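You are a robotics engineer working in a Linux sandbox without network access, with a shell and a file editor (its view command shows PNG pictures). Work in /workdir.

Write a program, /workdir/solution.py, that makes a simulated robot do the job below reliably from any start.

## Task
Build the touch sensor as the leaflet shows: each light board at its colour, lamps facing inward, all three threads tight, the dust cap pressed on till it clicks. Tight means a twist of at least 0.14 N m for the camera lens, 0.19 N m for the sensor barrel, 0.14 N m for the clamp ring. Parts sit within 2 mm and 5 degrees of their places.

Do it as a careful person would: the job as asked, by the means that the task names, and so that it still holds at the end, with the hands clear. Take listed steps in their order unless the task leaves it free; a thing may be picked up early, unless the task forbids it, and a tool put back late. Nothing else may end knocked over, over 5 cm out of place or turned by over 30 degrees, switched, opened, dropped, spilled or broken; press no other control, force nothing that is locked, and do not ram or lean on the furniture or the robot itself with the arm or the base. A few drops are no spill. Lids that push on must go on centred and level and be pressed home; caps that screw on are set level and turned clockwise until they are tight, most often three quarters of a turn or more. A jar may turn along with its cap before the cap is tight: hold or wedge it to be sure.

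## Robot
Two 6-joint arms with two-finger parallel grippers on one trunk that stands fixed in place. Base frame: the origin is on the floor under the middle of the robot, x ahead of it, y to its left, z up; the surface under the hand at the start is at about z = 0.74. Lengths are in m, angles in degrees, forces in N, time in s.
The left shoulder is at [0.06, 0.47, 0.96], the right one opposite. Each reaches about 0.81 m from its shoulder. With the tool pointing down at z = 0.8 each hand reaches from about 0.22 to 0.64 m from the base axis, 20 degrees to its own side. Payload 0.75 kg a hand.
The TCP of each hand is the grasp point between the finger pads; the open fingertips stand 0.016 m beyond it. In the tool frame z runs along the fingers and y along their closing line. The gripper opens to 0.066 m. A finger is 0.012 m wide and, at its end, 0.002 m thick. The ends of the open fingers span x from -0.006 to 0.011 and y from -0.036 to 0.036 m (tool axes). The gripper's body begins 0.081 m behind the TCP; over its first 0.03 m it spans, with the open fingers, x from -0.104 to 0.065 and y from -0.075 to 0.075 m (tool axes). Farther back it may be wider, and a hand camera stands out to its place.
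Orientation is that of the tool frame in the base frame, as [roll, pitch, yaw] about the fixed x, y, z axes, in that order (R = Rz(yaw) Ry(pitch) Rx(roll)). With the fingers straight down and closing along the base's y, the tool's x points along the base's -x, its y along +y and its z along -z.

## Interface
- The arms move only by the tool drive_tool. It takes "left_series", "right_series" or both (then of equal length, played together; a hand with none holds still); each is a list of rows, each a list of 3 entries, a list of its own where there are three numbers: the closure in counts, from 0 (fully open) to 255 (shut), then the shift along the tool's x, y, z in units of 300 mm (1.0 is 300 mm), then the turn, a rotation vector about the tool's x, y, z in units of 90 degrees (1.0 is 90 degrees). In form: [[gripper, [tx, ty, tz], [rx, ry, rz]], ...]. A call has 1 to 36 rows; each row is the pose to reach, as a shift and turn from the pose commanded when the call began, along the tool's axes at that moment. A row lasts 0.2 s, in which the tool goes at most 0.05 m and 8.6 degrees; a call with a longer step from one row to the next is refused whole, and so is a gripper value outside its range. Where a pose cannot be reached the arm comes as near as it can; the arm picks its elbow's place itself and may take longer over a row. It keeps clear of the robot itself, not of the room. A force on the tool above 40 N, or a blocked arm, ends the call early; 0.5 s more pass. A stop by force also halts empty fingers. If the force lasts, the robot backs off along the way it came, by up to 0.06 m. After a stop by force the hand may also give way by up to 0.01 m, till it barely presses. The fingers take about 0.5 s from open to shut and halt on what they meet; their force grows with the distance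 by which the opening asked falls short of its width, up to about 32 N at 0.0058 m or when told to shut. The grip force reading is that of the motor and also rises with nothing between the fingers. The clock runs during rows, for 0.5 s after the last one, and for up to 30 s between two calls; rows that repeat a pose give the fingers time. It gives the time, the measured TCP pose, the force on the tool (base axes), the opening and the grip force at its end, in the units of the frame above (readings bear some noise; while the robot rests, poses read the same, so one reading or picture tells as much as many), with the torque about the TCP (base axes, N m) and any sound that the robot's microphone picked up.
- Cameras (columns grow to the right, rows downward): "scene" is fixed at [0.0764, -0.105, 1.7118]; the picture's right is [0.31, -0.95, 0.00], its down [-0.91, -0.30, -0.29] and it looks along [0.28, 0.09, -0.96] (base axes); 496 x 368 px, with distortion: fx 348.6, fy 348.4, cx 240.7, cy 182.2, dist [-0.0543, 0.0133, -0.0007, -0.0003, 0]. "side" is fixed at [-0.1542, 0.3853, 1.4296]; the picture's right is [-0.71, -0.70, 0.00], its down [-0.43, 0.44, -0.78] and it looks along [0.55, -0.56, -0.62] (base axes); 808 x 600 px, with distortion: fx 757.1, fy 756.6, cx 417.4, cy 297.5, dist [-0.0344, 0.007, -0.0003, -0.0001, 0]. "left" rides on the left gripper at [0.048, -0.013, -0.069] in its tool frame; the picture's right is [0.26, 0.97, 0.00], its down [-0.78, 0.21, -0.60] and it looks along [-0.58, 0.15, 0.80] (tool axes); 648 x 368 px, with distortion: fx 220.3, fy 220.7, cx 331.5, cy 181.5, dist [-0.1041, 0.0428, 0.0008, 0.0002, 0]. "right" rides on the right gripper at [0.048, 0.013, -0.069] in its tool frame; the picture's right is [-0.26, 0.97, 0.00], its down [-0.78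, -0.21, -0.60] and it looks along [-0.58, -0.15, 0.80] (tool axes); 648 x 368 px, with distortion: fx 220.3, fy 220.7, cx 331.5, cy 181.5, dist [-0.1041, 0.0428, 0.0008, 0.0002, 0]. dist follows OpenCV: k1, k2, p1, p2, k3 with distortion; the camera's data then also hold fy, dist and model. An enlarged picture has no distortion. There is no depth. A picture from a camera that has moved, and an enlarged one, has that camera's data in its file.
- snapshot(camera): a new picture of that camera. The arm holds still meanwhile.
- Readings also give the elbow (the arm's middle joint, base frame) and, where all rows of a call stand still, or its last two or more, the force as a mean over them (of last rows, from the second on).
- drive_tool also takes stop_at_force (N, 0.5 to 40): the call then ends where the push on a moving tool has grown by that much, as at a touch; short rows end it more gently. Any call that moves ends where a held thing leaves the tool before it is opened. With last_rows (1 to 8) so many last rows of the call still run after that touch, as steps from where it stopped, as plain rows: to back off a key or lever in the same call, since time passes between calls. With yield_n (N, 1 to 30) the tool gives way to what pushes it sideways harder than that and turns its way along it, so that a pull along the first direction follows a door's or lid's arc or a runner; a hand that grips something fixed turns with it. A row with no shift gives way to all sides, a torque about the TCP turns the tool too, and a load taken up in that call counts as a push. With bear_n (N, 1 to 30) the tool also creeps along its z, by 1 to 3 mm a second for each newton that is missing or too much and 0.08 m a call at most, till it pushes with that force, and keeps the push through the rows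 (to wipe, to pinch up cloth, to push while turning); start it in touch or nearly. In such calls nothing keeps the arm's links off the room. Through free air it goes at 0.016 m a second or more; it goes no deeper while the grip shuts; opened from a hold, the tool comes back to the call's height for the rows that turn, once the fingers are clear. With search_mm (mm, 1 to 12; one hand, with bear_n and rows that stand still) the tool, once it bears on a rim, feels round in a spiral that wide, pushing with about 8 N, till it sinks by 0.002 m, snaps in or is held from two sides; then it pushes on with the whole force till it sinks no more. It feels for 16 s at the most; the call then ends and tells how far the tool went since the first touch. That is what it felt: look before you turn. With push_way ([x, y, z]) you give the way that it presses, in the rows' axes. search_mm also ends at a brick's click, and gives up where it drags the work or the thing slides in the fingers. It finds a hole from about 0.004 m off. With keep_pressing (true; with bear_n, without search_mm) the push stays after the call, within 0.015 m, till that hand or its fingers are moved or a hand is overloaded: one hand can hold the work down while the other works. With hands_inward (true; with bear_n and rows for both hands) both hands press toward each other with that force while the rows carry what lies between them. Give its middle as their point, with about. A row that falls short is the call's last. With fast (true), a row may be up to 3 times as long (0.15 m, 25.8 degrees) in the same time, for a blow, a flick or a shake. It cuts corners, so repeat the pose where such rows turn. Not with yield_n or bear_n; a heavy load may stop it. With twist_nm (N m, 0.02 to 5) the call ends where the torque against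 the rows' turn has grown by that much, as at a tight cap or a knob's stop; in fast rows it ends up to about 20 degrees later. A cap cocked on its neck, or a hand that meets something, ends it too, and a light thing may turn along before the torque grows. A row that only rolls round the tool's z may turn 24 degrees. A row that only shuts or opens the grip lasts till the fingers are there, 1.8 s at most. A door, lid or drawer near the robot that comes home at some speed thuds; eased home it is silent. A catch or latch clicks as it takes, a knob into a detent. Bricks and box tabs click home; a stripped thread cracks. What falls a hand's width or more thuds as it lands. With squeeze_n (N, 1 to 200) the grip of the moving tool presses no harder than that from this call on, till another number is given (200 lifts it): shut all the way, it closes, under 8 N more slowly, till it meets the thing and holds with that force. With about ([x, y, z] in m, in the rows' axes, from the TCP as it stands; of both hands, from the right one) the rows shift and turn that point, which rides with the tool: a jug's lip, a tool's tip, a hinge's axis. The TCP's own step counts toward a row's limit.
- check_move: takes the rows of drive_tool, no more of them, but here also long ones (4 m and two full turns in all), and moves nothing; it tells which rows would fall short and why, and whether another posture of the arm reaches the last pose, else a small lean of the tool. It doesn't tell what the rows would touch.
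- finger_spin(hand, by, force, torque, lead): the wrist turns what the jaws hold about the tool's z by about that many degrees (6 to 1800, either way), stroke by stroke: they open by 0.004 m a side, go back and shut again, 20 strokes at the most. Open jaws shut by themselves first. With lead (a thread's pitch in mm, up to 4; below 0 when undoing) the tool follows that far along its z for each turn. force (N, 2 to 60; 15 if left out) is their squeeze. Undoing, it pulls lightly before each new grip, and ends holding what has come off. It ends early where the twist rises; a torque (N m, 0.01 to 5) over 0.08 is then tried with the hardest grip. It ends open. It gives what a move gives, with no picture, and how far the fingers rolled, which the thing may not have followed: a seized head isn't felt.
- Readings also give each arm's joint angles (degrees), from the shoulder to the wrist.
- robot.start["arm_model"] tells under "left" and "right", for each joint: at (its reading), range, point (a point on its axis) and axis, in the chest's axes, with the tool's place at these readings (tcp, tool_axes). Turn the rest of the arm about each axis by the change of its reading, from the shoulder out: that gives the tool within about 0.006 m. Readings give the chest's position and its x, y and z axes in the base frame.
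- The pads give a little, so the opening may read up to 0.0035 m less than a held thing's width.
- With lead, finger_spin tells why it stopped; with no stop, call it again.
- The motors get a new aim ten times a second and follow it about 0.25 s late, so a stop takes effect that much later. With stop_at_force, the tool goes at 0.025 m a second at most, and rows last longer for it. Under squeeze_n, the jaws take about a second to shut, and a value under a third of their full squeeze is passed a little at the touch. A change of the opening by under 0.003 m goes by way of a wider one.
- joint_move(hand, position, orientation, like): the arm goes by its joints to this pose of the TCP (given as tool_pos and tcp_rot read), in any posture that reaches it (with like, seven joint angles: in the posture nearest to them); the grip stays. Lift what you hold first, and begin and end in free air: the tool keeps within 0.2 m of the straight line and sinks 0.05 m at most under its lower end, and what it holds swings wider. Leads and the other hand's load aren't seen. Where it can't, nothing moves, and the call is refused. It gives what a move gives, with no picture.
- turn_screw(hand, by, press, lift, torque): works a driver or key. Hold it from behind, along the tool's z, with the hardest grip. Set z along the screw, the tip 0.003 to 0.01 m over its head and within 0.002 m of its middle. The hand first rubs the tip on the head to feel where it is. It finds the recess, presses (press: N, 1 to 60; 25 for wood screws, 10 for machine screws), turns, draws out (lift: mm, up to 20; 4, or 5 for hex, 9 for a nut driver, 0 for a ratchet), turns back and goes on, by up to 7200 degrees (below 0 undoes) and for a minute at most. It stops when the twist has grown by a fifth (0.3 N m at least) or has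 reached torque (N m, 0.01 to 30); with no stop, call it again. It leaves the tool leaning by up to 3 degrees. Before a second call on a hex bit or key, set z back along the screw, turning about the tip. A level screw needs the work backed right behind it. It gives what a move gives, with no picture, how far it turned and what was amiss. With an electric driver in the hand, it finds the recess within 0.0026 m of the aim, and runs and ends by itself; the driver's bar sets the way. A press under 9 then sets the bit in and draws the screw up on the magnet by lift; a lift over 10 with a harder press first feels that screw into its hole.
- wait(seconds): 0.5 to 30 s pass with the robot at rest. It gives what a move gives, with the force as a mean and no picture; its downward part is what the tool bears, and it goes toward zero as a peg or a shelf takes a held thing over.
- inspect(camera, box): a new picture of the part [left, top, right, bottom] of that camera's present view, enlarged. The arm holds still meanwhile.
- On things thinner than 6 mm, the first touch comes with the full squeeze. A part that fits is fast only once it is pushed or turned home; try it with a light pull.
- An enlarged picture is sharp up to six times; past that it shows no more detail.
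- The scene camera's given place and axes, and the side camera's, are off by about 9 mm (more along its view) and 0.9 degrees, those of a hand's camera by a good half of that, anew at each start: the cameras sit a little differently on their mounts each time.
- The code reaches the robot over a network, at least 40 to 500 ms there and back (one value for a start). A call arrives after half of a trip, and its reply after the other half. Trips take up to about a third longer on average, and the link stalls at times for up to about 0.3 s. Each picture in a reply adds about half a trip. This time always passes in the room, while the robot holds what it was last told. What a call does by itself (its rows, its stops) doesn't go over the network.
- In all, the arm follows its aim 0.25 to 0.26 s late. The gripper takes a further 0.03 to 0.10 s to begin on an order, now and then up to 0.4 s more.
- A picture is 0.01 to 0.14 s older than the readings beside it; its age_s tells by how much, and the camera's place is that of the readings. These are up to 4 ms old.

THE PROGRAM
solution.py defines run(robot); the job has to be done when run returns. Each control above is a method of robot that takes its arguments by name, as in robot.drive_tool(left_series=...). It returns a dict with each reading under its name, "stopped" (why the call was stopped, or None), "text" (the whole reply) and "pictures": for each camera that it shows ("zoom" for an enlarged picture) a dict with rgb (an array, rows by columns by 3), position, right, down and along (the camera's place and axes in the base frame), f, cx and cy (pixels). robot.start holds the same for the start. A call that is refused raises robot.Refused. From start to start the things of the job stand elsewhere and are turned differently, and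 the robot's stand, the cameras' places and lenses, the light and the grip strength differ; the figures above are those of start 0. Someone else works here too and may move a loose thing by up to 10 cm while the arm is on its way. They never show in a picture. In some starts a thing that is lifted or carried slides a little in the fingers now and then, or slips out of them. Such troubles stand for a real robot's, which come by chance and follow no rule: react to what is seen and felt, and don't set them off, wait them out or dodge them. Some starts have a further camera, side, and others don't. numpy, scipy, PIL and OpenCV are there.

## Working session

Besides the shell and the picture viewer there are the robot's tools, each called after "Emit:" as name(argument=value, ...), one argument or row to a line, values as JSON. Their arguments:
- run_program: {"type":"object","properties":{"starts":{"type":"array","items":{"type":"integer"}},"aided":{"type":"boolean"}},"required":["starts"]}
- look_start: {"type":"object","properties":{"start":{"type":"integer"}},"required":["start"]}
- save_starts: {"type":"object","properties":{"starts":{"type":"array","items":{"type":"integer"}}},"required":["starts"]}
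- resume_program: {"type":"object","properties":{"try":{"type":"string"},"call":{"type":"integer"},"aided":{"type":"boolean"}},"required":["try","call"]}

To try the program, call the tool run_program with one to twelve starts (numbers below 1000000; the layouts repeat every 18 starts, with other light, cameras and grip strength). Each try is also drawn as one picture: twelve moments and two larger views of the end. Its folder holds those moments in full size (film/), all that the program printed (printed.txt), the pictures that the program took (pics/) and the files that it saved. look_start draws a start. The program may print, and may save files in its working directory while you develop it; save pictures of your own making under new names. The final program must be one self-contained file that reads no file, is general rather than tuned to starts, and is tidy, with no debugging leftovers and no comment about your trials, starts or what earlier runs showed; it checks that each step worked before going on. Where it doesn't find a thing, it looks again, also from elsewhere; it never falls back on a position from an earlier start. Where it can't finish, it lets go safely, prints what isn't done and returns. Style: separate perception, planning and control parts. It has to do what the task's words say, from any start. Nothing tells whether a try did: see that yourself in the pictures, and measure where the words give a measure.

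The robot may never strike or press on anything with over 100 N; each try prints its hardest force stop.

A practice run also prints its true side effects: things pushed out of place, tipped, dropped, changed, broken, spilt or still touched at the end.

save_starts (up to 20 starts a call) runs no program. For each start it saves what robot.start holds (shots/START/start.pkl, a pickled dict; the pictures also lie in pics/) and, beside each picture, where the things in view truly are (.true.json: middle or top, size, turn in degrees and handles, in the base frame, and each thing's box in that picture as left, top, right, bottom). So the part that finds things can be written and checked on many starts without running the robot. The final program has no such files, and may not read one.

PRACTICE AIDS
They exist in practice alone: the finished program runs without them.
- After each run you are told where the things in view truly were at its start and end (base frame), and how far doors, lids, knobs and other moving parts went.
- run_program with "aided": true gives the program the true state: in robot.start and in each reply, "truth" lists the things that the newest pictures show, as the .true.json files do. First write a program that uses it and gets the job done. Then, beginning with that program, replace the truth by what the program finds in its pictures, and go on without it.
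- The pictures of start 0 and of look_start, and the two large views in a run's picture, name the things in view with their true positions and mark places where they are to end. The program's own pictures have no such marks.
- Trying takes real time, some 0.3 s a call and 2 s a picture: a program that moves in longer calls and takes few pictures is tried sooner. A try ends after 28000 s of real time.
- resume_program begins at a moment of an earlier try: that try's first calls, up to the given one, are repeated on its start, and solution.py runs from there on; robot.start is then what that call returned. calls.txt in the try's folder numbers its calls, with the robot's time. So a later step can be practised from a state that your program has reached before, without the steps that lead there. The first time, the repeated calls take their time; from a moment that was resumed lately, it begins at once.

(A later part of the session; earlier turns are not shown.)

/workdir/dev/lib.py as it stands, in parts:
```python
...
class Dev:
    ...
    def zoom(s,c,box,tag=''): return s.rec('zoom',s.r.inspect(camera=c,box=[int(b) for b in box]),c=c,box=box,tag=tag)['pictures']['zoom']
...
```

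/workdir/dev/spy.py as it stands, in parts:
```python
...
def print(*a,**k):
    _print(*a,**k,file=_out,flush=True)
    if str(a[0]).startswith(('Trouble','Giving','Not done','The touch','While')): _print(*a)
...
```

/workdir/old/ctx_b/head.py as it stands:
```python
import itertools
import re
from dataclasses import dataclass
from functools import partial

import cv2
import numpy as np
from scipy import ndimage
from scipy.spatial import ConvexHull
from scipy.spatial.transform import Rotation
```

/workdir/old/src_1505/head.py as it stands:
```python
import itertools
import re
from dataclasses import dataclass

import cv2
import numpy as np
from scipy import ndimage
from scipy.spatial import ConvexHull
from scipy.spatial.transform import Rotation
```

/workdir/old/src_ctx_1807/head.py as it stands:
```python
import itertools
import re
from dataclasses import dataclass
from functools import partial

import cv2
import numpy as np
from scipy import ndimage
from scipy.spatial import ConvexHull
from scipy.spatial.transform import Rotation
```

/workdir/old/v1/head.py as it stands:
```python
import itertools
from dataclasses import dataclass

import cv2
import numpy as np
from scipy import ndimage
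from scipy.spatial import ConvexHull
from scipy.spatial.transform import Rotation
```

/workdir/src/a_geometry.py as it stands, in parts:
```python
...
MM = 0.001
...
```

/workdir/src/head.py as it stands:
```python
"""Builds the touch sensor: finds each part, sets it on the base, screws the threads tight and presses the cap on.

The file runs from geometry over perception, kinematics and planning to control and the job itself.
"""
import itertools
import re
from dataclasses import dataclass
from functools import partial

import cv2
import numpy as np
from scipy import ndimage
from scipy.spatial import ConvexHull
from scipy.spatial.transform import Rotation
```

```bash
cd /workdir; cat src/c_vision.py src/c_vision2.py; cat dev/spy.py dev/trace.py dev/x_all.py dev/build.py
```

```text
# ======================================================================
# Perception: fitting shapes to pictures
# ======================================================================
class View:
    """A picture without distortion."""

    def __init__(self, picture):
        self.raw = picture["rgb"].astype(np.float32)
        self.rgb = cv2.GaussianBlur(self.raw, (0, 0), 0.7)
        self.focal = picture["f"]
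        self.centre = np.array([picture["cx"], picture["cy"]])
        self.size = np.array(self.rgb.shape[1::-1])
        self.pose = camera_pose(picture)
        detail = self.rgb - cv2.GaussianBlur(self.rgb, (0, 0), 2.0)
        self.grain = max(0.5, 1.5 * float(np.median(np.linalg.norm(detail, axis=2))))

    def pixels(self, points):
        return self.centre + self.focal * points[..., :2] / np.maximum(points[..., 2:], 1e-3)

    def holds(self, pixels, margin=2):
        return ((pixels > margin) & (pixels < self.size - 1 - margin)).all(axis=-1)

    def normals(self, points, directions):
        """Unit normals, in the picture, of edges through the points."""
        along = self.pixels(points + directions * 1e-5) - self.pixels(points)
        along /= np.linalg.norm(along, axis=-1, keepdims=True) + 1e-12
        return np.stack([along[..., 1], -along[..., 0]], axis=-1)

    def edge_field(self, blur):
        """Per pixel, the edge's doubled angle as a vector, of length near 1 on a clear edge."""
        smooth = cv2.GaussianBlur(self.rgb, (0, 0), 0.5 + blur / 2)
        dx, dy = (cv2.Sobel(smooth, cv2.CV_32F, *order, scale=1 / 8) for order in ((1, 0), (0, 1)))
        xx, yy, xy = (dx * dx).sum(axis=2), (dy * dy).sum(axis=2), (dx * dy).sum(axis=2)
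        floor = (1.5 + self.grain) ** 2 / (1 + blur / 2) ** 2
        return np.dstack([xx - yy, 2 * xy]) / (xx + yy + floor)[..., None]

    def edge_candidates(self, pixels, normals, reach, keep=4):
        """Offsets along the normals and strengths (0 to 1) of the clearest edges within reach."""
        offsets = np.arange(-reach - 1.5, reach + 1.51, 0.5)
        along = normals[:, ::-1] * [1, -1]
        across = pixels[:, None] + offsets[None, :, None] * normals[:, None]
        profile = sum(sample(self.rgb, across + k * along[:, None], cv2.INTER_CUBIC)
                      for k in (-2, 0, 2)) / 3
        slope = np.linalg.norm(profile[:, 2:] - profile[:, :-2], axis=2)
        before, here, after = slope[:, :-2], slope[:, 1:-1], slope[:, 2:]
        clear = np.where((here >= before) & (here > after), np.maximum(here - 1.2 * self.grain, 0), 0)
        where = offsets[2:-2] + 0.25 * (before - after) / np.minimum(before - 2 * here + after, -1e-6)
        best = np.argsort(-clear, axis=1)[:, :keep]
        clear = np.take_along_axis(clear, best, axis=1)
        where = np.where(clear > 0, np.take_along_axis(where, best, axis=1), 0)
        share = np.sqrt(clear / (clear[:, :1] + 1e-6))
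        return where, share * clear / (clear + 1.5 + self.grain)


def camera_pose(picture):
    axes = np.c_[picture["right"], picture["down"], picture["along"]]
    return frame(picture["position"], Rotation.from_matrix(axes).as_matrix())


def sample(image, pixels, how=cv2.INTER_LINEAR):
    """The image's values at a two-dimensional array of pixels."""
    return cv2.remap(image, np.ascontiguousarray(pixels, np.float32), None, how)


@dataclass
class Fit(Estimate):
    """A shape's pose in a camera's frame; support is the share of its edges that were found."""
    support: float
    count: int

    @property
    def merit(self):
        return self.support * min(1.0, self.count / 40)


def refine(view, shape, guess, covariance, blockers=(), reaches=(6, 3, 2), start=None):
    """Pull the shape's edges onto those of the picture, held back by the guess's covariance."""
    pose = guess if start is None else start
    belief = information = np.linalg.inv(covariance)
    for reach in reaches:
        edges = shape.seen_edges(pose, blockers)
        points = apply(pose, edges[:, :3])
        inside = view.holds(view.pixels(points), reach + 3)
        if inside.sum() < 12:
            return Fit(guess, covariance, 0.0, 0)
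        points, edges = points[inside], edges[inside]
        normals = view.normals(points, edges[:, 3:] @ pose[:3, :3].T)
        where, strength = view.edge_candidates(view.pixels(points), normals, reach)
        push = np.c_[normals, -(normals * points[:, :2]).sum(axis=1) / points[:, 2]]
        push *= view.focal / points[:, 2:]
        jacobian = np.c_[push, np.cross(points - pose[:3, 3], push)]
        strayed, step = difference(pose, guess), np.zeros(6)
        for width in np.geomspace(reach * 0.6, max(0.6, reach * 0.25), 6):
            miss = where - (jacobian @ step)[:, None]
            weight = strength * np.exp(-0.5 * (miss / width) ** 2)
            total = weight.sum(axis=1)
            target = (weight * where).sum(axis=1) / (total + 1e-9)
            trust = total / (total + 0.2) / max(1.0, width) ** 2
            information = belief + jacobian.T @ (jacobian * trust[:, None])
            step = np.linalg.solve(information, jacobian.T @ (trust * target) - belief @ strayed)
        pose = nudged(pose, step)
    found = (np.minimum(2 * strength, 1) * np.exp(-0.5 * (miss / 0.7) ** 2)).max(axis=1)
    return Fit(pose, np.linalg.inv(information), float(found.mean()), len(found))


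def best_shifts(view, shape, pose, shifts, field, blockers=()):
    """How well the shape's edges agree with the picture's for each shift of the pose."""
    edges = shape.seen_edges(pose, blockers)
    edges = edges[::max(1, len(edges) // 120)]
    if len(edges) < 8:
        return np.zeros(len(shifts))
    points = apply(pose, edges[:, :3])
    nx, ny = view.normals(points, edges[:, 3:] @ pose[:3, :3].T).T
    doubled = np.c_[nx * nx - ny * ny, 2 * nx * ny]
    scores = [(sample(field, view.pixels(points[None] + some[:, None])) * doubled).sum(axis=2).mean(axis=1)
              for some in np.array_split(shifts, 1 + len(shifts) // 4000)]
    return np.concatenate(scores)


def search(view, shape, guess, covariance, blockers=(), turns=(np.zeros(3),), tries=4):
    """Fits of the shape, best first, from a search over the shifts that the covariance allows."""
    ray = unit(guess[:3, 3])
    pixel = guess[2, 3] / view.focal
    sideways = unit(np.cross(ray, [0, 1, 0]))
    axes = np.c_[sideways, np.cross(ray, sideways), ray]
    local = axes.T @ covariance[:3, :3] @ axes
    extent = 2.5 * np.sqrt(np.diag(local)[:2])
    stride = max(1.5 * pixel, extent.max() / 30)
    grid = np.stack(np.meshgrid(*(np.arange(-int(e / stride), int(e / stride) + 1) * stride
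                                  for e in extent)), axis=-1).reshape(-1, 2)
    flat = np.linalg.inv(local[:2, :2])
    grid = grid[((grid @ flat) * grid).sum(axis=1) < 2.6 ** 2]
    slope = flat @ local[:2, 2]
    depth = np.sqrt(max(local[2, 2] - slope @ local[:2, 2], 0))
    levels = min(3, int(2 * depth / (0.03 * guess[2, 3])))
    shifts = np.vstack([np.c_[grid, grid @ slope + d]
                        for d in np.arange(-levels, levels + 1) * 2 * depth / max(levels, 1)]) @ axes.T
    field = view.edge_field(stride / pixel)
    starts = []
    for turn in turns:
        pose = nudged(guess, np.r_[0, 0, 0, turn])
        scores = best_shifts(view, shape, pose, shifts, field, blockers)
        for _ in range(tries):
            best = int(scores.argmax())
            starts.append((scores[best], shifted(pose, shifts[best])))
            scores[np.linalg.norm(shifts - shifts[best], axis=1) < 4 * stride] = -2
    starts.sort(key=lambda start: -start[0])
    reach = int(np.clip(2 * stride / pixel, 5, 10))
    fits = [refine(view, shape, guess, covariance, blockers, (reach, reach, 4, 3, 2), pose)
            for _, pose in starts[:tries]]
    return sorted(fits, key=lambda fit: -fit.merit)


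def enlarged(robot, camera, centre=None, radius=None):
    """A picture that just holds a ball, given in the camera's frame, or else the whole view."""
    lens = robot.start["pictures"][camera]
    size = np.array(lens["rgb"].shape[1::-1], float)
    middle, half = size / 2, size / 2
    if centre is not None:
        flat = centre[:2] / max(centre[2], 1e-3)
        square = min(flat @ flat, 2.5)
        bend = 1 + lens["dist"][0] * square + lens["dist"][1] * square ** 2 if "dist" in lens else 1
        height = lens["f"] * radius / max(centre[2], radius) * np.sqrt(1 + square)
        half = size * np.clip(height / size[1], 1 / 12, 1 / 2)
        middle = np.clip(np.array([lens["cx"], lens["cy"]]) + lens["f"] * bend * flat, half, size - half)
    box = np.r_[np.floor(middle - half), np.ceil(middle + half)].clip(0, np.tile(size, 2))
    return View(robot.inspect(camera=camera, box=box.astype(int).tolist())["pictures"]["zoom"])
# ======================================================================
# Perception: the whole table, from the scene camera
# ======================================================================
TABLE_HEIGHT = 0.74
NEAR_CORNER, FAR_CORNER = np.array([0.22, -0.46]), np.array([0.82, 0.5])


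def table_tiles(robot, camera):
    """Enlarged pictures of a fixed camera that together show the table."""
    to_camera = inverse(camera_pose(robot.start["pictures"][camera]))
    spots = itertools.product((0.35, 0.62), (-0.34, -0.11, 0.12, 0.35), (TABLE_HEIGHT,))
    return [enlarged(robot, camera, apply(to_camera, spot), 0.19) for spot in spots]


def seen_from_above(tiles):
    """One picture, straight down at a millimetre a pixel, from views that share their place."""
    eye = tiles[0].pose[:3, 3]
    xs, ys = (np.arange(far, near, -MM) for near, far in zip(NEAR_CORNER, FAR_CORNER))
    ground = np.stack(np.meshgrid(xs, ys, [TABLE_HEIGHT], indexing="ij"), axis=-1)[:, :, 0]
    total, weights = np.zeros(ground.shape), np.full(ground.shape[:2], 1e-6)
    for tile in tiles:
        pixels = tile.pixels(apply(inverse(tile.pose), ground))
        weight = np.clip(np.minimum(pixels, tile.size - 1 - pixels).min(axis=-1) - 2, 0, 60)
        total += weight[..., None] * sample(tile.raw, pixels, cv2.INTER_CUBIC)
        weights += weight
    cy, cx = (FAR_CORNER - eye[:2]) / MM
    return View({"rgb": total / weights[..., None], "position": eye, "right": (0, -1, 0), "down": (-1, 0, 0),
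                 "along": -UP, "f": (eye[2] - TABLE_HEIGHT) / MM, "cx": cx, "cy": cy})


@dataclass
class Face:
    """The top of a thing: a rounded rectangle, perhaps with a hole (mm), and its tint with its leeway."""
    half: tuple
    radius: float
    hole: float
    height: float
    tint: tuple
    leeway: tuple

    def outside(self, yaw, pitch):
        """A square of pixels, with each one's distance in mm from the face's rim and from its middle."""
        steps = np.arange(0, norm(self.half) + self.radius + 16, pitch)
        steps = np.r_[steps[:0:-1], -steps] * MM
        points = np.stack(np.meshgrid(steps, steps, [0], indexing="ij"), axis=-1)[:, :, 0]
        rim = Block(yawed(yaw), np.array(self.half) * MM, self.radius * MM, 1.0).distance(points)
        return rim / MM, np.linalg.norm(points, axis=-1) / MM


FACES = {
    BASE: Face((45, 48), 0, 31, 7.5, (0.43, 0.11, 0.11), (0.2, 0.08, 0.08)),
    RACK: Face((18, 65), 0, 0, 15.6, (-0.26, 0.35, -0.17), (0.25, 0.1, 0.12)),
    MODULE: Face((0, 0), 9, 0, 14, (-0.95, 0.12, 0.15), (0.4, 0.2, 0.2)),
    LENS: Face((0, 0), 7.5, 0, 9, (-1.1, 0.03, 0.25), (0.5, 0.25, 0.3)),
    DIFFUSER: Face((0, 0), 12.5, 9, 12, (0.42, 0.12, 0.07), (0.25, 0.08, 0.08)),
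    BARREL: Face((0, 0), 27.5, 22, 39, (0.12, 0.09, 0.1), (0.4, 0.07, 0.07)),
    WINDOW: Face((0, 0), 20, 0, 12, (0.06, -0.015, 0.07), (0.3, 0.08, 0.03)),
    DOME: Face((0, 0), 19, 0, 9, (0.1, 0.4, 0.1), (0.25, 0.12, 0.1)),
    CLAMP: Face((0, 0), 28, 20, 18, (0.08, 0.27, -0.65), (0.4, 0.15, 0.3)),
    CAP: Face((0, 0), 20, 0, 17, (-0.02, 0.27, -0.9), (0.25, 0.15, 0.3)),
}
BOARD_TINTS = {"red": (0.8, 0.0), "green": (-0.4, -0.3), "blue": (-0.3, 0.6)}
RACK_SLOTS = [frame(np.array([0, y, 6.5]) * MM) for y in (-48, 0, 48)]


def tints_of(rgb, reference=1.0):
    """Brightness, redness and blueness as logarithms, measured against a colour."""
    red, green, blue = np.moveaxis(np.log(rgb / reference), -1, 0)
    return np.stack([(red + green + blue) / 3, red - green, blue - green], axis=-1)


def tinge(tints, colour, plain=np.zeros(3)):
    """How far the clearer of some tints go from a plain one (0) toward that of a board (1)."""
    way = BOARD_TINTS[colour] - plain[1:]
    return np.percentile((tints - plain)[:, 1:] @ way / (way @ way), 75)


class Overview:
    """The table from above; poses are in the robot's frame and tints are measured against the table's colour."""

    PITCH = 2

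    def __init__(self, tiles):
        self.view = seen_from_above(tiles)
        self.to_camera = inverse(self.view.pose)
        rgb = np.maximum(self.view.rgb, 0) + 4
        middle = rgb[170:520, 200:800].reshape(-1, 3)
        self.tints = tints_of(rgb, np.median(middle[middle.min(axis=1) > 20], axis=0))
        self.bare = self.likeness((-0.1, 0, 0), (0.35, 0.06, 0.05))
        self.edges = self.view.edge_field(2)[::self.PITCH, ::self.PITCH]

    def likeness(self, tint, leeway):
        coarse = cv2.GaussianBlur(self.tints, (0, 0), 0.8)[::self.PITCH, ::self.PITCH]
        return np.exp(-0.5 * (((coarse - tint) / leeway) ** 2).sum(axis=2))

    def under(self, row, column, height=0.0):
        """The point of the table beneath what a coarse pixel shows at that height."""
        eye, seen = self.view.pose[:3, 3], FAR_CORNER - np.array([row, column]) * self.PITCH * MM
        return np.r_[seen + (eye[:2] - seen) * height / (eye[2] - TABLE_HEIGHT), TABLE_HEIGHT]

    def tint_at(self, points):
        return sample(self.tints, self.view.pixels(apply(self.to_camera, points))[None])[0]

    def patches(self, face, count):
        """The patches that best match a face and have bare table around them: score and position."""
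        like, scores = self.likeness(face.tint, face.leeway), []
        for yaw in np.arange(0, 180, 10) * DEG if any(face.half) else (0,):
            rim, middle = face.outside(yaw, self.PITCH)
            on, around = (rim <= 0) & (middle >= face.hole), (rim > 5) & (rim < 14)
            within = middle < face.hole - 3 if 0 < face.hole < face.radius else np.zeros_like(on)
            kernel = on / on.sum() - around / around.sum() - 0.5 * within / max(within.sum(), 1)
            score = cv2.filter2D(like, -1, kernel) + 0.6 * cv2.filter2D(self.bare, -1, around / around.sum())
            down, across = np.gradient(rim / self.PITCH)
            border = np.abs(rim - 2) < 1.5
            for i, doubled in enumerate((across ** 2 - down ** 2, 2 * across * down)):
                score += 0.4 * cv2.filter2D(self.edges[..., i].copy(), -1, doubled * border / border.sum())
            scores.append(score)
        scores = np.max(scores, axis=0)
        for _ in range(count):
            row, column = np.unravel_index(scores.argmax(), scores.shape)
            yield scores[row, column], self.under(row, column, face.height * MM)
            cv2.circle(scores, (int(column), int(row)), int((min(face.half) + face.radius + 8) / self.PITCH), -1, -1)

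    def candidates(self, shape, sides):
        """Where a thing may stand: score (about 2 where it is sure) and pose, the best first."""
        turns = [UP * yaw for yaw in np.arange(0, 360 / sides, 6) * DEG] if sides else [np.zeros(3)]
        covariance = spread(np.array([4, 4, 1]) * MM, np.array([0.3, 0.3, 500]) * DEG)
        found = []
        for score, position in self.patches(FACES[shape], 4):
            guess = Estimate(frame(position), covariance).within(self.to_camera)
            fit = search(self.view, shape, guess.pose, guess.covariance, turns=turns, tries=3)[0]
            pose = self.view.pose @ fit.pose
            found.append((score + fit.support, yawed(heading(pose[:3, 0]), np.r_[pose[:2, 3], TABLE_HEIGHT])))
        return sorted(found, key=lambda candidate: -candidate[0])

    def base_facing(self, pose):
        """The base's pose, turned so that the coloured marks lie at their slots."""
        def misfit(turned):
            marks = apply(turned, [(level(yaw) * 34.5 + UP * 8) * MM for yaw in SLOT_YAWS.values()])
            return norm(self.tint_at(marks)[:, 1:] - [BOARD_TINTS[colour] for colour in SLOT_YAWS])
        return min((pose @ yawed(quarter * 90 * DEG) for quarter in range(4)), key=misfit)

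    def rack_facing(self, pose):
        """The rack's pose, turned so that its dark screws lie behind the boards."""
        screws = np.array([(11.9, -24, 16.7), (11.9, 24, 16.7)]) * MM
        return min((pose, pose @ yawed(np.pi)), key=lambda turned: self.tint_at(apply(turned, screws))[:, 1].sum())

    def boards(self, rack):
        """The poses of the boards that stand in the rack, by their colours."""
        wood = np.array(list(itertools.product((-12, -6, 0), (-27, -21, 21, 27), (15.6,)))) * MM
        board = np.array(list(itertools.product((-1.5, 0, 1.5), (-6, -2, 2, 6), (14, 19, 29)))) * MM
        plain, found = np.median(self.tint_at(apply(rack, wood)), axis=0), {}
        for slot in RACK_SLOTS:
            tints = self.tint_at(apply(rack @ slot, board))
            strength, colour = max((tinge(tints, colour, plain), colour) for colour in BOARD_TINTS)
            print("  slot", colour, "%.2f" % strength)  #D
            if strength > 0.42:
                found[colour] = rack @ slot
        return found

    def clutter(self, known):
        """Heights, on the coarse pixels, of what else stands on the table: as high as it is wide."""
        free = cv2.morphologyEx((self.bare > 0.3).astype(np.uint8), cv2.MORPH_OPEN, np.ones((3, 3)))
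        _, labels, sizes, _ = cv2.connectedComponentsWithStats(free)
        free = (labels == 1 + sizes[1:, cv2.CC_STAT_AREA].argmax()).astype(np.uint8)
        table = cv2.fillConvexPoly(np.zeros_like(free), cv2.convexHull(cv2.findNonZero(free)), 1)
        table_and_beyond = np.maximum.accumulate(table[::-1])[::-1]
        for thing in known:
            pixels = self.view.pixels(apply(self.to_camera, thing.corners(4 * MM))) / self.PITCH
            cv2.fillConvexPoly(free, cv2.convexHull(pixels.round().astype(np.int32)), 1)
        taken = (1 - free) * table_and_beyond
        depth = cv2.distanceTransform(taken, cv2.DIST_L2, cv2.DIST_MASK_PRECISE) * self.PITCH * MM
        size = cv2.dilate(depth, cv2.getStructuringElement(cv2.MORPH_ELLIPSE, (21, 21)))
        return np.minimum(4 * depth, 2 * size) * (size > 5 * MM)


class Relief:
    """An obstacle made of heights over the coarse pixels of an overview."""

    CELL = 2 * Overview.PITCH * MM

    def __init__(self, heights, to_robot):
        self.to_robot = to_robot
        levels = np.arange(0, 0.36, self.CELL)
        free = levels >= np.minimum(heights[::2, ::2, None], 0.27)
        self.field = ndimage.distance_transform_edt(free, sampling=self.CELL).astype(np.float32)

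    def distance(self, points):
        x, y, z = np.moveaxis(apply(self.to_robot, points), -1, 0)
        cells = np.array([FAR_CORNER[0] - x, FAR_CORNER[1] - y, z - TABLE_HEIGHT]) / self.CELL
        return ndimage.map_coordinates(self.field, cells.reshape(3, -1), order=1, mode="nearest").reshape(np.shape(x))
import pickle,time,traceback,sys,types
np.set_printoptions(precision=2,suppress=True,linewidth=200)
LOG=[]
_out=open('out.txt','w'); _print=print
def print(*a,**k):
    _print(*a,**k,file=_out,flush=True)
    if str(a[0]).startswith(('Trouble','Giving','Not done','The touch','While')): _print(*a)
def note(tag,**k): LOG.append(dict(tag=tag,**k))
SPY=[]
def _spy(): return SPY[0]
def _named(n):
    if isinstance(n,int): return PARTS[n]
    return globals()[n]
class Pick(pickle.Pickler):
    def reducer_override(s,o):
        if isinstance(o,Part): return _named,(PARTS.index(o),)
        if isinstance(o,Relief): return _relief,((o.field/o.CELL*2).clip(0,255).astype(np.uint8),o.to_robot)
        return NotImplemented
def _relief(f,T):
    r=Relief.__new__(Relief); r.field=f.astype(np.float32)*Relief.CELL/2; r.to_robot=T; return r
def keep(job):
    import gzip
    r=job.robot; k=14-len(job.steps)+1
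    with gzip.open('keep_%d.pkl'%r.n,'wb',1) as f: Pick(f).dump((r.n,r.start,r.truth,job))
    print('KEEP',job.steps[0][0],'call',r.n)
    pickle.dump(LOG,open('log.pkl','wb'))
def restore(robot,path):
    import gzip
    n,start,truth,job=pickle.load(gzip.open(path,'rb')); robot.n=n; robot.start=start; robot.truth=truth; LOG[0]['r']=start; return job
class Spy:
    def __reduce__(s): return (_spy,())
    def __init__(s,robot): s.robot=robot; s.start=robot.start; s.Refused=robot.Refused; s.n=0; s.t=0; s.truth={t['name']:t for t in robot.start.get('truth',[])}
    def __getattr__(s,name):
        f=getattr(s.robot,name)
        def call(**k):
            r=f(**k); s.n+=1; s.t=r.get('t',s.t)
            for t in r.get('truth',[]): s.truth[t['name']]=t
            z=r.get('pictures',{}).get('zoom')
            if z: z=dict(z,rgb=cv2.imencode('.jpg',z['rgb'],[1,95])[1])
            note('call',name=name,args=k,n=s.n,r={a:b for a,b in r.items() if a not in('pictures','truth')},zoom=z)
            return r
        return call
def said(h): return [l[:150] for l in h.reading['text'].split('\n') if not l.startswith(('left','right','t:','chest','truth'))] or ''
def truth(arm,part):
    t=arm.hand.robot.truth.get(part.name)
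    return 'TRUTH %s z %s yaw %s tilt %s'%(f1(np.array(t['centre'][:2])/MM),f1((np.array(t['foot_top_z'])-.74)/MM),t['yaw'],t.get('tilt')) if t else ''
real_run=run
def run(robot):
    s=Spy(robot); SPY.append(s); _m=sys.modules[__name__]=types.ModuleType(__name__); _m.__dict__.update(globals()); note('start',r=robot.start); t=time.time()
    try: globals().get('go',real_run)(s)
    except Exception: print(traceback.format_exc()); _print(traceback.format_exc()[-600:])
    finally: pickle.dump(LOG,open('log.pkl','wb')); _print('real %.0f s, cpu %.0f s, sim %.0f s, %d calls'%(time.time()-t,time.process_time(),s.t,s.n))
def f1(a): return np.array2string(np.asarray(a,float),precision=1,separator=' ',suppress_small=True)
def dm(d): return f1(np.asarray(d)[:3]/MM)+f1(np.asarray(d)[3:]/DEG)
def describe(T,p):
    s='%s%.0f c%.1f'%(T.side[0],np.arcsin(-T.grip[2,0])/DEG,T.cost)
    if p.sides==1:
        az=heading(T.grip[:3,1])-np.pi/2; lean=np.arcsin(-T.grip[2,0])
        s+=' az%.0f lo%.0f ah%.0f dr%.0f'%(wrapped(az)/DEG,T.grip[2,3]/MM-5*abs(np.sin(lean)),T.grip[:3,3]@level(az)/MM,T.drop/MM)
    return s
def trace(eye,what,fit,guess,shape,blockers):
    h=eye.hand; C=h.model.mount() if 'held' in what or 'fingers' in what else h.model.camera(h.angles)
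    note('fit',what=what,pose=fit.pose,guess=guess,shape=[k for k,v in globals().items() if v is shape][:1],width=h.width,bl=[b.astype(np.float32) for b in blockers],n=h.robot.n,support=fit.support,camera=C,truth=h.robot.truth.get(what.replace(' held','')))
    print('   see#%d %s %.2f %d'%(h.robot.n,what,fit.support,fit.count),dm(difference(C@fit.pose,C@guess)))
def verdict(robot):
    T=robot.truth; m=np.array(T['camera module']['centre'][:2]); bad=[]
    for p in PARTS:
        t=T[p.name]; dz=(t['foot_top_z'][0]-.74-p.seat[2,3])/MM; d=norm(np.array(t['centre'][:2])-m-p.seat[:2,3])/MM
        if abs(dz)>1.1 or d>1.6 or t['tilt']>2: bad.append('%s dz%.0f d%.1f tilt%d'%(p.name,dz,d,t['tilt']))
    _print('VERDICT',bad or 'all seated')
def go(robot):
    jobs=[]; init=Job.__init__
    def spy_init(s,r): init(s,r); jobs.append(s)
    Job.__init__=spy_init; real_run(robot); job=jobs[0]
    if not job.steps:
        job.bench.places={}; print('PHANTOMS')
        for o in job.overviews():
            job.bench.places={}; job.bench.take_in(o)
    verdict(robot)
import sys,glob
src=[open('/workdir/src/head.py').read()]+[open(f).read() for f in sorted(glob.glob('/workdir/src/?_*.py'))]
out=''
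for s in src: out+=('\n\n' if s.startswith('# ==') else '')+s
if sys.argv[1:]==['final']: out=''.join(l for l in out.splitlines(True) if not l.rstrip().endswith('#D'))
else:
    for n in ['trace','spy']+sys.argv[1:]: out+='\n\n'+open(f'/workdir/dev/{n}.py').read()
open('/workdir/solution.py','w').write(out); compile(out,'s','exec'); print(len(out.splitlines()),'lines')
```

```bash
cd /workdir; cat > dev/x_rel.py <<'E'
def go(robot):
    def show(tag):
        r=robot.inspect(camera='left',box=[200,60,460,320]); T=robot.truth
        _print(tag,[(n[:4],T[n]['centre'],T[n].get('tilt')) for n in ('diffuser ring','blue light board')])
    def move(rows):
        r=robot.drive_tool(left_series=rows); _print('  w',r['left_grip_width'],r['left_tool_pos'],r['t'],r['left_gripper_force'])
    _print(robot.start['left_grip_width'],robot.start['left_gripper_force'])
    show('start')
    for c in (240,236,232,228):
        move([[c,[0,0,0],[0,0,0]]]); show('opened %d'%c)
E
python3 dev/build.py x_rel; sed -n 270,285p runs/050_start44/calls.txt | cut -c1-200; grep -n -A22 "PLACE blue" runs/050_start44/out.txt | cut -c1-170 | head -60
```

```text
2318 lines
270 600.2 s drive_tool
271 606.9 s drive_tool
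272 609.0 s drive_tool
273 609.4 s inspect
274 610.2 s inspect
275 613.3 s drive_tool
276 616.2 s drive_tool
277 618.3 s drive_tool
278 618.7 s inspect
279 620.4 s drive_tool
280 622.3 s drive_tool
281 624.8 s drive_tool
282 626.4 s drive_tool
283 626.7 s inspect
284 627.6 s inspect
285 628.5 s inspect
137:PLACE blue light board l-25 c5.5 az-90 lo25 ah4 dr4 t 560
138-  travel#257 right [ 0.7 -1.9  1.4][-0.3 -0.2  0.1] [-26.8 -13.8 112.4   3.   80.9  -9.7]
139-  travel#259 left [-0.6  0.  -0.3][-0.1  0.2  0.2] [ 50.8  47.2  68.6 -12.6  83.  -32.4]
140-   see#260 blue light board 0.72 80 [-1.2  1.7  0. ][-0.1 -0.3  0.1]
141-   see#261 blue light board 0.74 80 [-0.   0.1  0. ][0.1 0.2 0. ]
142-  at grip [-0.9  1.  -0.5][ 0.   0.2 -0.1]
143-  gripped 2.2 19.9
144-  travel#271 left [-0.8 -1.3 -0.6][-0.2  0.1  0.2] [  51.9   49.5   56.4  -11.4   50.3 -149.3]
145-   see#273 base 0.76 241 [-0.2 -0.1 -0.2][-0.   0.2  0. ]
146-   see#274 blue light board held 0.62 47 [ 0.4  0.2 -0.1][-0.3 -0.   0. ]
147-   sunk#275 to 43.4 [-1.3 -0.7 43. ][ 0.   0.2 -0.1]
148-   sunk#276 to 30.2 [ 0.3  0.7 31.1][-0.  -0.2  0.2]
149-   lined up#276 [0.2 0.7 5.4][-0.  -0.2  0.2]
150-   inside#277 [0.  0.7 0.2][ 0.1 -0.1  0.2]
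151-   see#278 blue light board held 0.77 45 [0.9 0.  0.5][-0.2  2.   0.2]
152-   entered#278 [0.2 0.7 0.2][-1.  -1.8 -0.2]
153-   straighten [-0.7  0.8  4.3][ 2.1  1.6 -0.1]
154-   see#283 base 0.72 359 [-0.1 -0.1  0.1][ 0.1 -0.1  0. ]
155-   see#284 blue light board 0.70 86 [-0.2  0.2  1.1][ 0.2 -0.3 -1.3]
156-  INSPECT blue light board [-0.  -0.2  1.1][ 0.2  0.3 -1.3] TRUTH [489. -15.] z [18. 47.] yaw 149.0 tilt 0
157-KEEP check the diffuser ring beside the blue light board call 284
158-   see#285 base 0.71 358 [-0.3 -0.2 -0.2][ 0.1 -0.1  0. ]
159-   see#286 diffuser ring 0.80 129 [3.4 1.6 2.2][-4.1 13.6 -0.3]
```

Emit:
resume_program(
  try="050_start44",
  call=279,
  aided=true,
)

```text
start 44: the program ran to its end; ended at 629 s after 9 calls; force stops 0; side effects: none; picture: runs/054_start44/film.png
truly, at the start (base frame, m): camera module middle [0.35, -0.057, 0.751], turned 165.0 degrees; diffuser ring middle [0.586, -0.026, 0.746], turned 165.0 degrees; red light board middle [0.392, 0.102, 0.76], turned -90.0 degrees; green light board middle [0.392, 0.198, 0.76], turned -90.0 degrees; blue light board middle [0.392, 0.15, 0.76], turned -90.0 degrees; clear window middle [0.383, 0.044, 0.746], turned -87.0 degrees; gel dome middle [0.369, -0.238, 0.749], turned 180.0 degrees; camera lens middle [0.474, -0.229, 0.746], turned -177.0 degrees; sensor barrel middle [0.406, -0.152, 0.761], turned -76.0 degrees; clamp ring middle [0.55, 0.099, 0.749], turned -60.0 degrees; dust cap middle [0.521, -0.161, 0.749], turned 170.0 degrees; white cloth tray middle [0.558, -0.425, 0.757], turned -90.0 degrees
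truly, at the end (base frame, m): camera module middle [0.5, 0.0, 0.771], turned 90.0 degrees; diffuser ring middle [0.504, 0.001, 0.783], turned 149.0 degrees; red light board middle [0.392, 0.102, 0.76], turned -90.0 degrees; green light board middle [0.392, 0.198, 0.76], turned -90.0 degrees; blue light board middle [0.489, -0.015, 0.773], turned 149.0 degrees; clear window middle [0.383, 0.044, 0.746], turned -87.0 degrees; gel dome middle [0.369, -0.238, 0.749], turned 180.0 degrees; camera lens middle [0.503, 0.001, 0.784], turned -28.0 degrees; sensor barrel middle [0.406, -0.152, 0.761], turned -76.0 degrees; clamp ring middle [0.55, 0.099, 0.749], turned -60.0 degrees; dust cap middle [0.521, -0.161, 0.749], turned 170.0 degrees; sensor leaflet middle [0.766, 0.021, 0.873], turned -90.0 degrees; tennis ball middle [0.573, 0.255, 0.777], turned -90.0 degrees; orange plug middle [0.494, 0.358, 0.746], turned -90.0 degrees; white cloth tray middle [0.558, -0.425, 0.757], turned -90.0 degrees; orange lead middle [0.396, 0.4, 0.743]
0.002 20.6
start [('diff', [0.497, 0.001, 0.782], 0), ('blue', [0.489, -0.014, 0.776], 1)]
  w 0.0055 [0.4774, -0.0078, 0.8017] 622.8 0.0
opened 240 [('diff', [0.504, 0.001, 0.783], 15), ('blue', [0.489, -0.015, 0.773], 0)]
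  w 0.0055 [0.4777, -0.0079, 0.8021] 624.5 0.0
opened 236 [('diff', [0.504, 0.001, 0.783], 15), ('blue', [0.489, -0.015, 0.773], 0)]
  w 0.0055 [0.4778, -0.0081, 0.8026] 626.2 0.1
opened 232 [('diff', [0.504, 0.001, 0.783], 15), ('blue', [0.489, -0.015, 0.773], 0)]
  w 0.007 [0.4773, -0.0088, 0.8027] 628.0 0.0
opened 228 [('diff', [0.504, 0.001, 0.783], 15), ('blue', [0.489, -0.015, 0.773], 0)]
real 13 s, cpu 0 s, sim 628 s, 9 calls
```

```bash
cd /workdir; cat > dev/x_rel.py <<'E'
def go(robot):
    R=Rotation.from_euler('xyz',robot.start['left_tcp_rot'],degrees=True).as_matrix()
    def show(tag):
        r=robot.inspect(camera='left',box=[260,120,400,300]); T=robot.truth
        _print(tag,[(n[:4],T[n]['centre'],T[n].get('tilt')) for n in ('diffuser ring','blue light board')])
    def move(c,d=(0,0,0),**k):
        r=robot.drive_tool(left_series=[[c,list(R.T@np.array(d)*MM/.3),[0,0,0]]],**k); _print('  w',r['left_grip_width'],r['left_tool_pos'],r['t'],r['left_gripper_force']); return r
    _print(robot.start['left_grip_width'],robot.start['left_gripper_force'],robot.start['left_tool_pos'])
    show('start')
    robot.inspect(camera='side',box=[330,230,470,330]) if 'side' in robot.start['pictures'] else None
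    move(255,squeeze_n=2); show('soft')
    move(228); show('opened')
E
python3 dev/build.py x_rel
```

```text
2320 lines
```

Emit:
resume_program(
  try="050_start44",
  call=279,
  aided=true,
)

```text
start 44: the program ran to its end; ended at 625 s after 5 calls; force stops 0; side effects: none; picture: runs/055_start44/film.png
truly, at the start (base frame, m): camera module middle [0.35, -0.057, 0.751], turned 165.0 degrees; diffuser ring middle [0.586, -0.026, 0.746], turned 165.0 degrees; red light board middle [0.392, 0.102, 0.76], turned -90.0 degrees; green light board middle [0.392, 0.198, 0.76], turned -90.0 degrees; blue light board middle [0.392, 0.15, 0.76], turned -90.0 degrees; clear window middle [0.383, 0.044, 0.746], turned -87.0 degrees; gel dome middle [0.369, -0.238, 0.749], turned 180.0 degrees; camera lens middle [0.474, -0.229, 0.746], turned -177.0 degrees; sensor barrel middle [0.406, -0.152, 0.761], turned -76.0 degrees; clamp ring middle [0.55, 0.099, 0.749], turned -60.0 degrees; dust cap middle [0.521, -0.161, 0.749], turned 170.0 degrees; white cloth tray middle [0.558, -0.425, 0.757], turned -90.0 degrees
truly, at the end (base frame, m): camera module middle [0.498, 0.0, 0.769], turned 91.0 degrees; diffuser ring middle [0.498, 0.0, 0.782], turned 147.0 degrees; red light board middle [0.392, 0.102, 0.76], turned -90.0 degrees; green light board middle [0.392, 0.198, 0.76], turned -90.0 degrees; blue light board middle [0.49, -0.014, 0.772], turned 150.0 degrees; clear window middle [0.383, 0.044, 0.746], turned -87.0 degrees; gel dome middle [0.369, -0.238, 0.749], turned 180.0 degrees; camera lens middle [0.498, 0.0, 0.782], turned -26.0 degrees; sensor barrel middle [0.406, -0.152, 0.761], turned -76.0 degrees; clamp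 ring middle [0.55, 0.099, 0.749], turned -60.0 degrees; dust cap middle [0.521, -0.161, 0.749], turned 170.0 degrees; sensor leaflet middle [0.766, 0.021, 0.873], turned -90.0 degrees; tennis ball middle [0.573, 0.255, 0.777], turned -90.0 degrees; orange plug middle [0.494, 0.358, 0.746], turned -90.0 degrees; white cloth tray middle [0.558, -0.425, 0.757], turned -90.0 degrees; orange lead middle [0.396, 0.4, 0.743]
0.002 20.6 [0.4779, -0.0083, 0.8016]
start [('diff', [0.497, 0.001, 0.782], 0), ('blue', [0.489, -0.014, 0.776], 1)]
  w 0.0028 [0.4777, -0.0081, 0.8017] 622.1 4.1
soft [('diff', [0.497, 0.001, 0.782], 0), ('blue', [0.489, -0.014, 0.776], 1)]
  w 0.0074 [0.4775, -0.0079, 0.802] 624.1 0.0
opened [('diff', [0.498, 0.0, 0.782], 0), ('blue', [0.49, -0.014, 0.772], 4)]
real 8 s, cpu 0 s, sim 624 s, 5 calls
```

```bash
cd /workdir; sed -i "s/^    move(255,squeeze_n=2); show('soft')/    move(255,squeeze_n=2); show('soft')/; s/^    move(228); show('opened')/    move(228,squeeze_n=20); show('opened')/" dev/x_rel.py; python3 dev/build.py x_rel; ls runs/055_start44/pics; grep -l NUDGE runs/*/out.txt; grep -c . runs/051_start71/printed.txt; cat runs/051_start71/printed.txt | cut -c1-200
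```

```text
2320 lines
324_zoom.json
324_zoom.png
326_zoom.json
326_zoom.png
328_zoom.json
328_zoom.png
runs/049_start30/out.txt
runs/050_start44/out.txt
10
Trouble: the camera module is not where it was.
Trouble: the diffuser ring is not seen upright.
Trouble: the diffuser ring is not seen upright.
Trouble: the diffuser ring is not seen upright.
Trouble: the diffuser ring is not seen upright.
Trouble: the diffuser ring is not seen upright.
Trouble: the diffuser ring is not seen upright.
Trouble: the diffuser ring is not seen upright.
Trouble: the diffuser ring is not seen upright.
Not done: check the diffuser ring beside the blue light board; place the red light board; check the diffuser ring beside the red light board; place the green light board; check the diffuser ring besid
```

Emit:
resume_program(
  try="050_start44",
  call=279,
  aided=true,
)

```text
start 44: the program ran to its end; ended at 625 s after 5 calls; force stops 0; side effects: none; picture: runs/056_start44/film.png
truly, at the start (base frame, m): camera module middle [0.35, -0.057, 0.751], turned 165.0 degrees; diffuser ring middle [0.586, -0.026, 0.746], turned 165.0 degrees; red light board middle [0.392, 0.102, 0.76], turned -90.0 degrees; green light board middle [0.392, 0.198, 0.76], turned -90.0 degrees; blue light board middle [0.392, 0.15, 0.76], turned -90.0 degrees; clear window middle [0.383, 0.044, 0.746], turned -87.0 degrees; gel dome middle [0.369, -0.238, 0.749], turned 180.0 degrees; camera lens middle [0.474, -0.229, 0.746], turned -177.0 degrees; sensor barrel middle [0.406, -0.152, 0.761], turned -76.0 degrees; clamp ring middle [0.55, 0.099, 0.749], turned -60.0 degrees; dust cap middle [0.521, -0.161, 0.749], turned 170.0 degrees; white cloth tray middle [0.558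, -0.425, 0.757], turned -90.0 degrees
truly, at the end (base frame, m): camera module middle [0.498, 0.0, 0.769], turned 91.0 degrees; diffuser ring middle [0.498, 0.0, 0.782], turned 147.0 degrees; red light board middle [0.392, 0.102, 0.76], turned -90.0 degrees; green light board middle [0.392, 0.198, 0.76], turned -90.0 degrees; blue light board middle [0.49, -0.014, 0.772], turned 150.0 degrees; clear window middle [0.383, 0.044, 0.746], turned -87.0 degrees; gel dome middle [0.369, -0.238, 0.749], turned 180.0 degrees; camera lens middle [0.498, 0.0, 0.782], turned -26.0 degrees; sensor barrel middle [0.406, -0.152, 0.761], turned -76.0 degrees; clamp ring middle [0.55, 0.099, 0.749], turned -60.0 degrees; dust cap middle [0.521, -0.161, 0.749], turned 170.0 degrees; sensor leaflet middle [0.766, 0.021, 0.873], turned -90.0 degrees; tennis ball middle [0.573, 0.255, 0.777], turned -90.0 degrees; orange plug middle [0.494, 0.358, 0.746], turned -90.0 degrees; white cloth tray middle [0.558, -0.425, 0.757], turned -90.0 degrees; orange lead middle [0.396, 0.4, 0.743]
0.002 20.6 [0.4779, -0.0083, 0.8016]
start [('diff', [0.497, 0.001, 0.782], 0), ('blue', [0.489, -0.014, 0.776], 1)]
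  w 0.0028 [0.4777, -0.0081, 0.8017] 622.1 4.1
soft [('diff', [0.497, 0.001, 0.782], 0), ('blue', [0.489, -0.014, 0.776], 1)]
  w 0.0074 [0.4775, -0.0079, 0.802] 624.0 0.0
opened [('diff', [0.498, 0.0, 0.782], 0), ('blue', [0.49, -0.014, 0.772], 4)]
real 8 s, cpu 0 s, sim 624 s, 5 calls
```

```bash
cd /workdir; python3 - <<'E'
import cv2,glob,numpy as np
fs=sorted(glob.glob('runs/056_start44/pics/*zoom.png')); print(fs)
ims=[cv2.imread(f) for f in fs]; print([i.shape for i in ims])
h=420; ims=[cv2.resize(i,(int(i.shape[1]*h/i.shape[0]),h)) for i in ims]
cv2.imwrite('v/a.png',np.hstack(ims))
E
```

```text
['runs/056_start44/pics/324_zoom.png', 'runs/056_start44/pics/326_zoom.png', 'runs/056_start44/pics/328_zoom.png']
[(372, 648, 3), (372, 648, 3), (372, 648, 3)]
```

View /workdir/v/a.png

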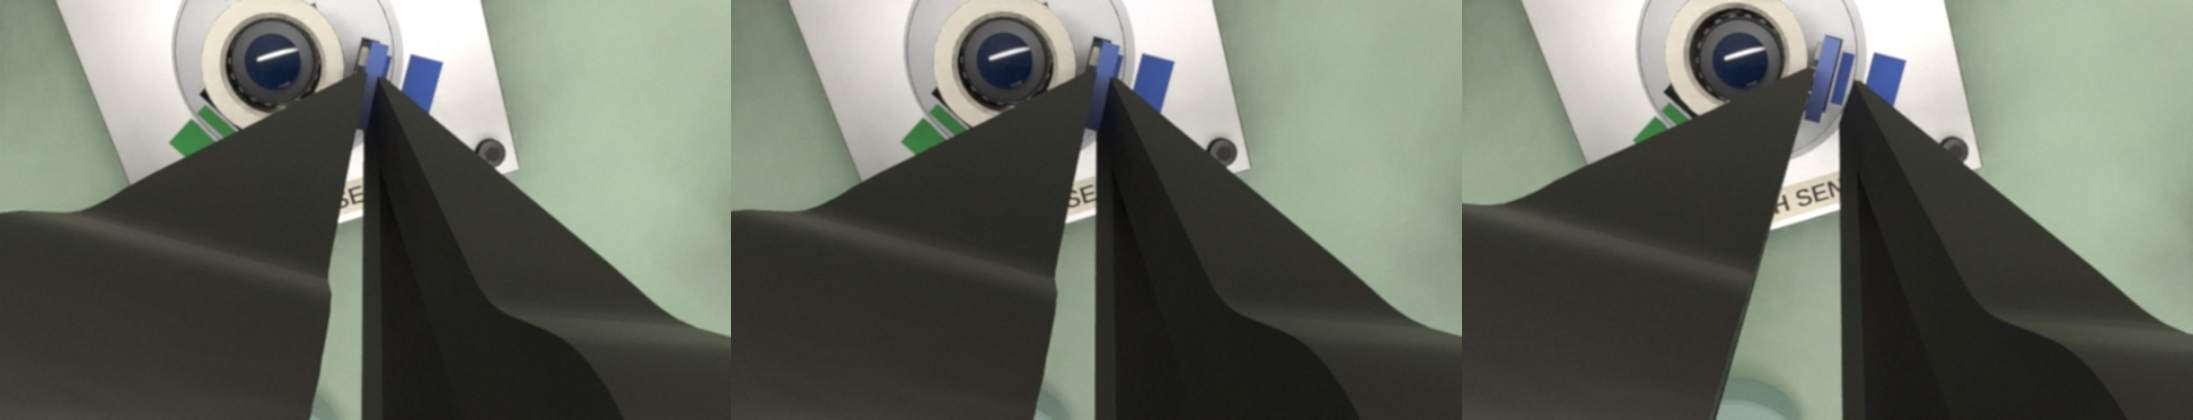

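```bash
cd /workdir; python3 - <<'E'
s=open('dev/x_rel.py').read()
i=s.index("    show('start')")
s=s[:i]+'''    z0=robot.start['left_tool_pos'][2]
    for _ in range(20):
        r=robot.drive_tool(left_series=[[255,list(R.T@np.array([0,0,1.])*MM/.3),[0,0,0]]])
        if r['left_tool_pos'][2]>z0+1.0*MM: break
    _print(_,r['left_tool_pos']); show('raised')
    move(228); show('opened')
'''
open('dev/x_rel.py','w').write(s)
E
python3 dev/build.py x_rel; grep -h -A1 "straighten" runs/050*/out.txt | grep -c straighten; for f in runs/050*/out.txt; do awk '/PLACE .* board/{p=$2" "$5" "$7" "$8" "$9" "$10} /straighten/{s=$0} /INSPECT .* board/{if(p!=""){sub(/.*TRUTH/,"",$0); sub(/.*straighten/,"",s); print p, s, $NF; p=""}}' $f; done | sort
```

```text
2322 lines
55
blue l-20 az-90 lo25 ah4 dr4  [0.  0.8 2.2][ 2.1  1.8 -1.5] 0
blue l-25 az-90 lo25 ah4 dr4  [ 0.2 -0.3  3. ][0.9 1.7 0.3] 0
blue l-25 az-90 lo25 ah4 dr4  [-0.7  0.8  4.3][ 2.1  1.6 -0.1] 0
blue l-30 az-90 lo25 ah5 dr4  [-0.2 -0.8  3.6][-0.6  1.9  0.1] 0
blue l0 az0 lo22 ah4 dr0  [-0.5  0.4  0.7][ 0.1  2.5 -0. ] 0
blue l10 az0 lo22 ah5 dr2  [-0.6 -0.6  0.6][-0.   2.6 -0.1] 0
blue l10 az0 lo22 ah5 dr2  [0.  0.5 1.6][0.3 1.  0. ] 0
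blue l25 az90 lo25 ah-2 dr4  [-0.2  0.1  4.5][0.5 1.6 0.1] 0
blue l25 az90 lo25 ah-2 dr4  [-0.5 -0.2  3.9][-0.2  1.5  0.1] 0
blue l30 az90 lo25 ah-2 dr4  [-0.6 -0.4  3.7][-0.8  2.1 -0.3] 0
blue r20 az90 lo25 ah-2 dr4  [-0.5  0.1  4. ][-0.3  1.7  0. ] 0
blue r40 az90 lo25 ah-2 dr3  [0.8 0.5 2.2][1.4 2.3 0.3] 0
green l0 az0 lo22 ah5 dr0  [-1.2  0.2  0.6][ 0.1  1.1 -0.2] 0
green l15 az-180 lo20 ah-2 dr0  [ 0.6 -0.7  0.4][-0.4  0.8 -0. ] 0
green l15 az-180 lo20 ah-2 dr0  [ 1.1 -0.1  0.8][ 0.3  1.7 -0.1] 0
green l15 az-180 lo20 ah-2 dr0  [-0.   0.   0.5][ 0.4  0.8 -0.5] 0
green l20 az-180 lo20 ah-2 dr0  [ 0.  -0.4  0.6][ 0.1  1.2 -0.1] 0
green l25 az-180 lo20 ah-2 dr0  [ 0.3 -0.4  0.3][0.3 0.9 0.7] 0
green l25 az-180 lo20 ah-2 dr0  [ 0.4 -0.4  0.4][-0.2  1.1 -0.3] 0
green l25 az-180 lo20 ah-2 dr0  [-0.8 -0.4  0.1][ 0.   0.9 -0.3] 0
green l30 az-180 lo20 ah-2 dr0  [-0.  -0.7 -0. ][-0.5  1.   0. ] 0
green l30 az-180 lo20 ah-2 dr0  [0.5 0.6 0.4][0.1 0.8 0.2] 0
green l30 az-180 lo20 ah-2 dr0  [1.4 0.3 1.3][ 0.1  2.7 -0.5] 6
green l35 az-180 lo20 ah0 dr0  [0.9 0.1 0.3][ 0.3  1.3 -0.1] 3
green l5 az-180 lo22 ah-2 dr0  [-0.2 -0.5  0.5][-0.1  1.2 -0. ] 0
green r5 az0 lo22 ah5 dr0  [-0.4 -0.3  1.8][1.8 1.9 0.5] 0
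red l15 az0 lo22 ah5 dr2  [-1.   0.7  0.4][0.1 1.4 0.7] 0
red l15 az0 lo24 ah5 dr3  [-1.  -0.6  3.5][-0.5  1.3 -0.2] 0
red l35 az0 lo24 ah5 dr3  [-0.5 -0.6  2.9][-0.4  2.5 -0.3] 0
red l35 az0 lo24 ah5 dr4  [-0.5  0.   1.7][-0.1  2.3  0.2] 0
red l35 az0 lo24 ah5 dr4  [-0.5 -0.2  4. ][-0.4  2.1 -0. ] 0
red l40 az0 lo24 ah5 dr4  [-0.  -0.5  4.9][ 0.2  2.  -0.1] 0
red l40 az0 lo24 ah5 dr4  [0.8 0.4 3.4][-0.5  1.9  0.2] 0
red l45 az0 lo24 ah5 dr4  [-0.8  0.8  2.2][0.1 1.6 0.1] 0
red l5 az0 lo22 ah5 dr2  [-0.7  0.7  1.8][ 0.5  2.4 -0.1] 0
red l55 az0 lo25 ah4 dr4  [0.2 0.9 4.2][0.2 2.9 0. ] 0
red r30 az0 lo25 ah5 dr3  [0.  0.4 2.6][-0.2  2.2 -0.1] 0
red r35 az0 lo25 ah5 dr4  [-0.4  0.1  3.8][ 0.   2.5 -0.2] 6
red r5 az0 lo22 ah5 dr2  [-0.4 -0.1  1.5][-0.3  1.6 -0. ] 0
```

Emit:
resume_program(
  try="050_start44",
  call=279,
  aided=true,
)

```text
start 44: the program ran to its end; ended at 630 s after 9 calls; force stops 0; side effects: none; picture: runs/057_start44/film.png
truly, at the start (base frame, m): camera module middle [0.35, -0.057, 0.751], turned 165.0 degrees; diffuser ring middle [0.586, -0.026, 0.746], turned 165.0 degrees; red light board middle [0.392, 0.102, 0.76], turned -90.0 degrees; green light board middle [0.392, 0.198, 0.76], turned -90.0 degrees; blue light board middle [0.392, 0.15, 0.76], turned -90.0 degrees; clear window middle [0.383, 0.044, 0.746], turned -87.0 degrees; gel dome middle [0.369, -0.238, 0.749], turned 180.0 degrees; camera lens middle [0.474, -0.229, 0.746], turned -177.0 degrees; sensor barrel middle [0.406, -0.152, 0.761], turned -76.0 degrees; clamp ring middle [0.55, 0.099, 0.749], turned -60.0 degrees; dust cap middle [0.521, -0.161, 0.749], turned 170.0 degrees; white cloth tray middle [0.558, -0.425, 0.757],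 turned -90.0 degrees
truly, at the end (base frame, m): camera module middle [0.498, 0.0, 0.769], turned 90.0 degrees; diffuser ring middle [0.499, 0.0, 0.782], turned 140.0 degrees; red light board middle [0.392, 0.102, 0.76], turned -90.0 degrees; green light board middle [0.392, 0.198, 0.76], turned -90.0 degrees; blue light board middle [0.49, -0.014, 0.772], turned 150.0 degrees; clear window middle [0.383, 0.044, 0.746], turned -87.0 degrees; gel dome middle [0.369, -0.238, 0.749], turned 180.0 degrees; camera lens middle [0.498, 0.0, 0.782], turned -26.0 degrees; sensor barrel middle [0.406, -0.152, 0.761], turned -76.0 degrees; clamp ring middle [0.55, 0.099, 0.749], turned -60.0 degrees; dust cap middle [0.521, -0.161, 0.749], turned 170.0 degrees; tennis ball middle [0.573, 0.255, 0.777], turned -90.0 degrees; sensor leaflet middle [0.766, 0.021, 0.873], turned -90.0 degrees; orange plug middle [0.494, 0.358, 0.746], turned -90.0 degrees; white cloth tray middle [0.558, -0.425, 0.757], turned -90.0 degrees; orange lead middle [0.396, 0.4, 0.743]
0.002 20.6 [0.4779, -0.0083, 0.8016]
5 [0.4776, -0.0078, 0.803]
raised [('diff', [0.497, 0.001, 0.782], 0), ('blue', [0.489, -0.014, 0.777], 1)]
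  w 0.0134 [0.4766, -0.008, 0.8031] 629.4 0.1
opened [('diff', [0.499, 0.0, 0.782], 0), ('blue', [0.49, -0.014, 0.772], 4)]
real 16 s, cpu 0 s, sim 629 s, 9 calls
```

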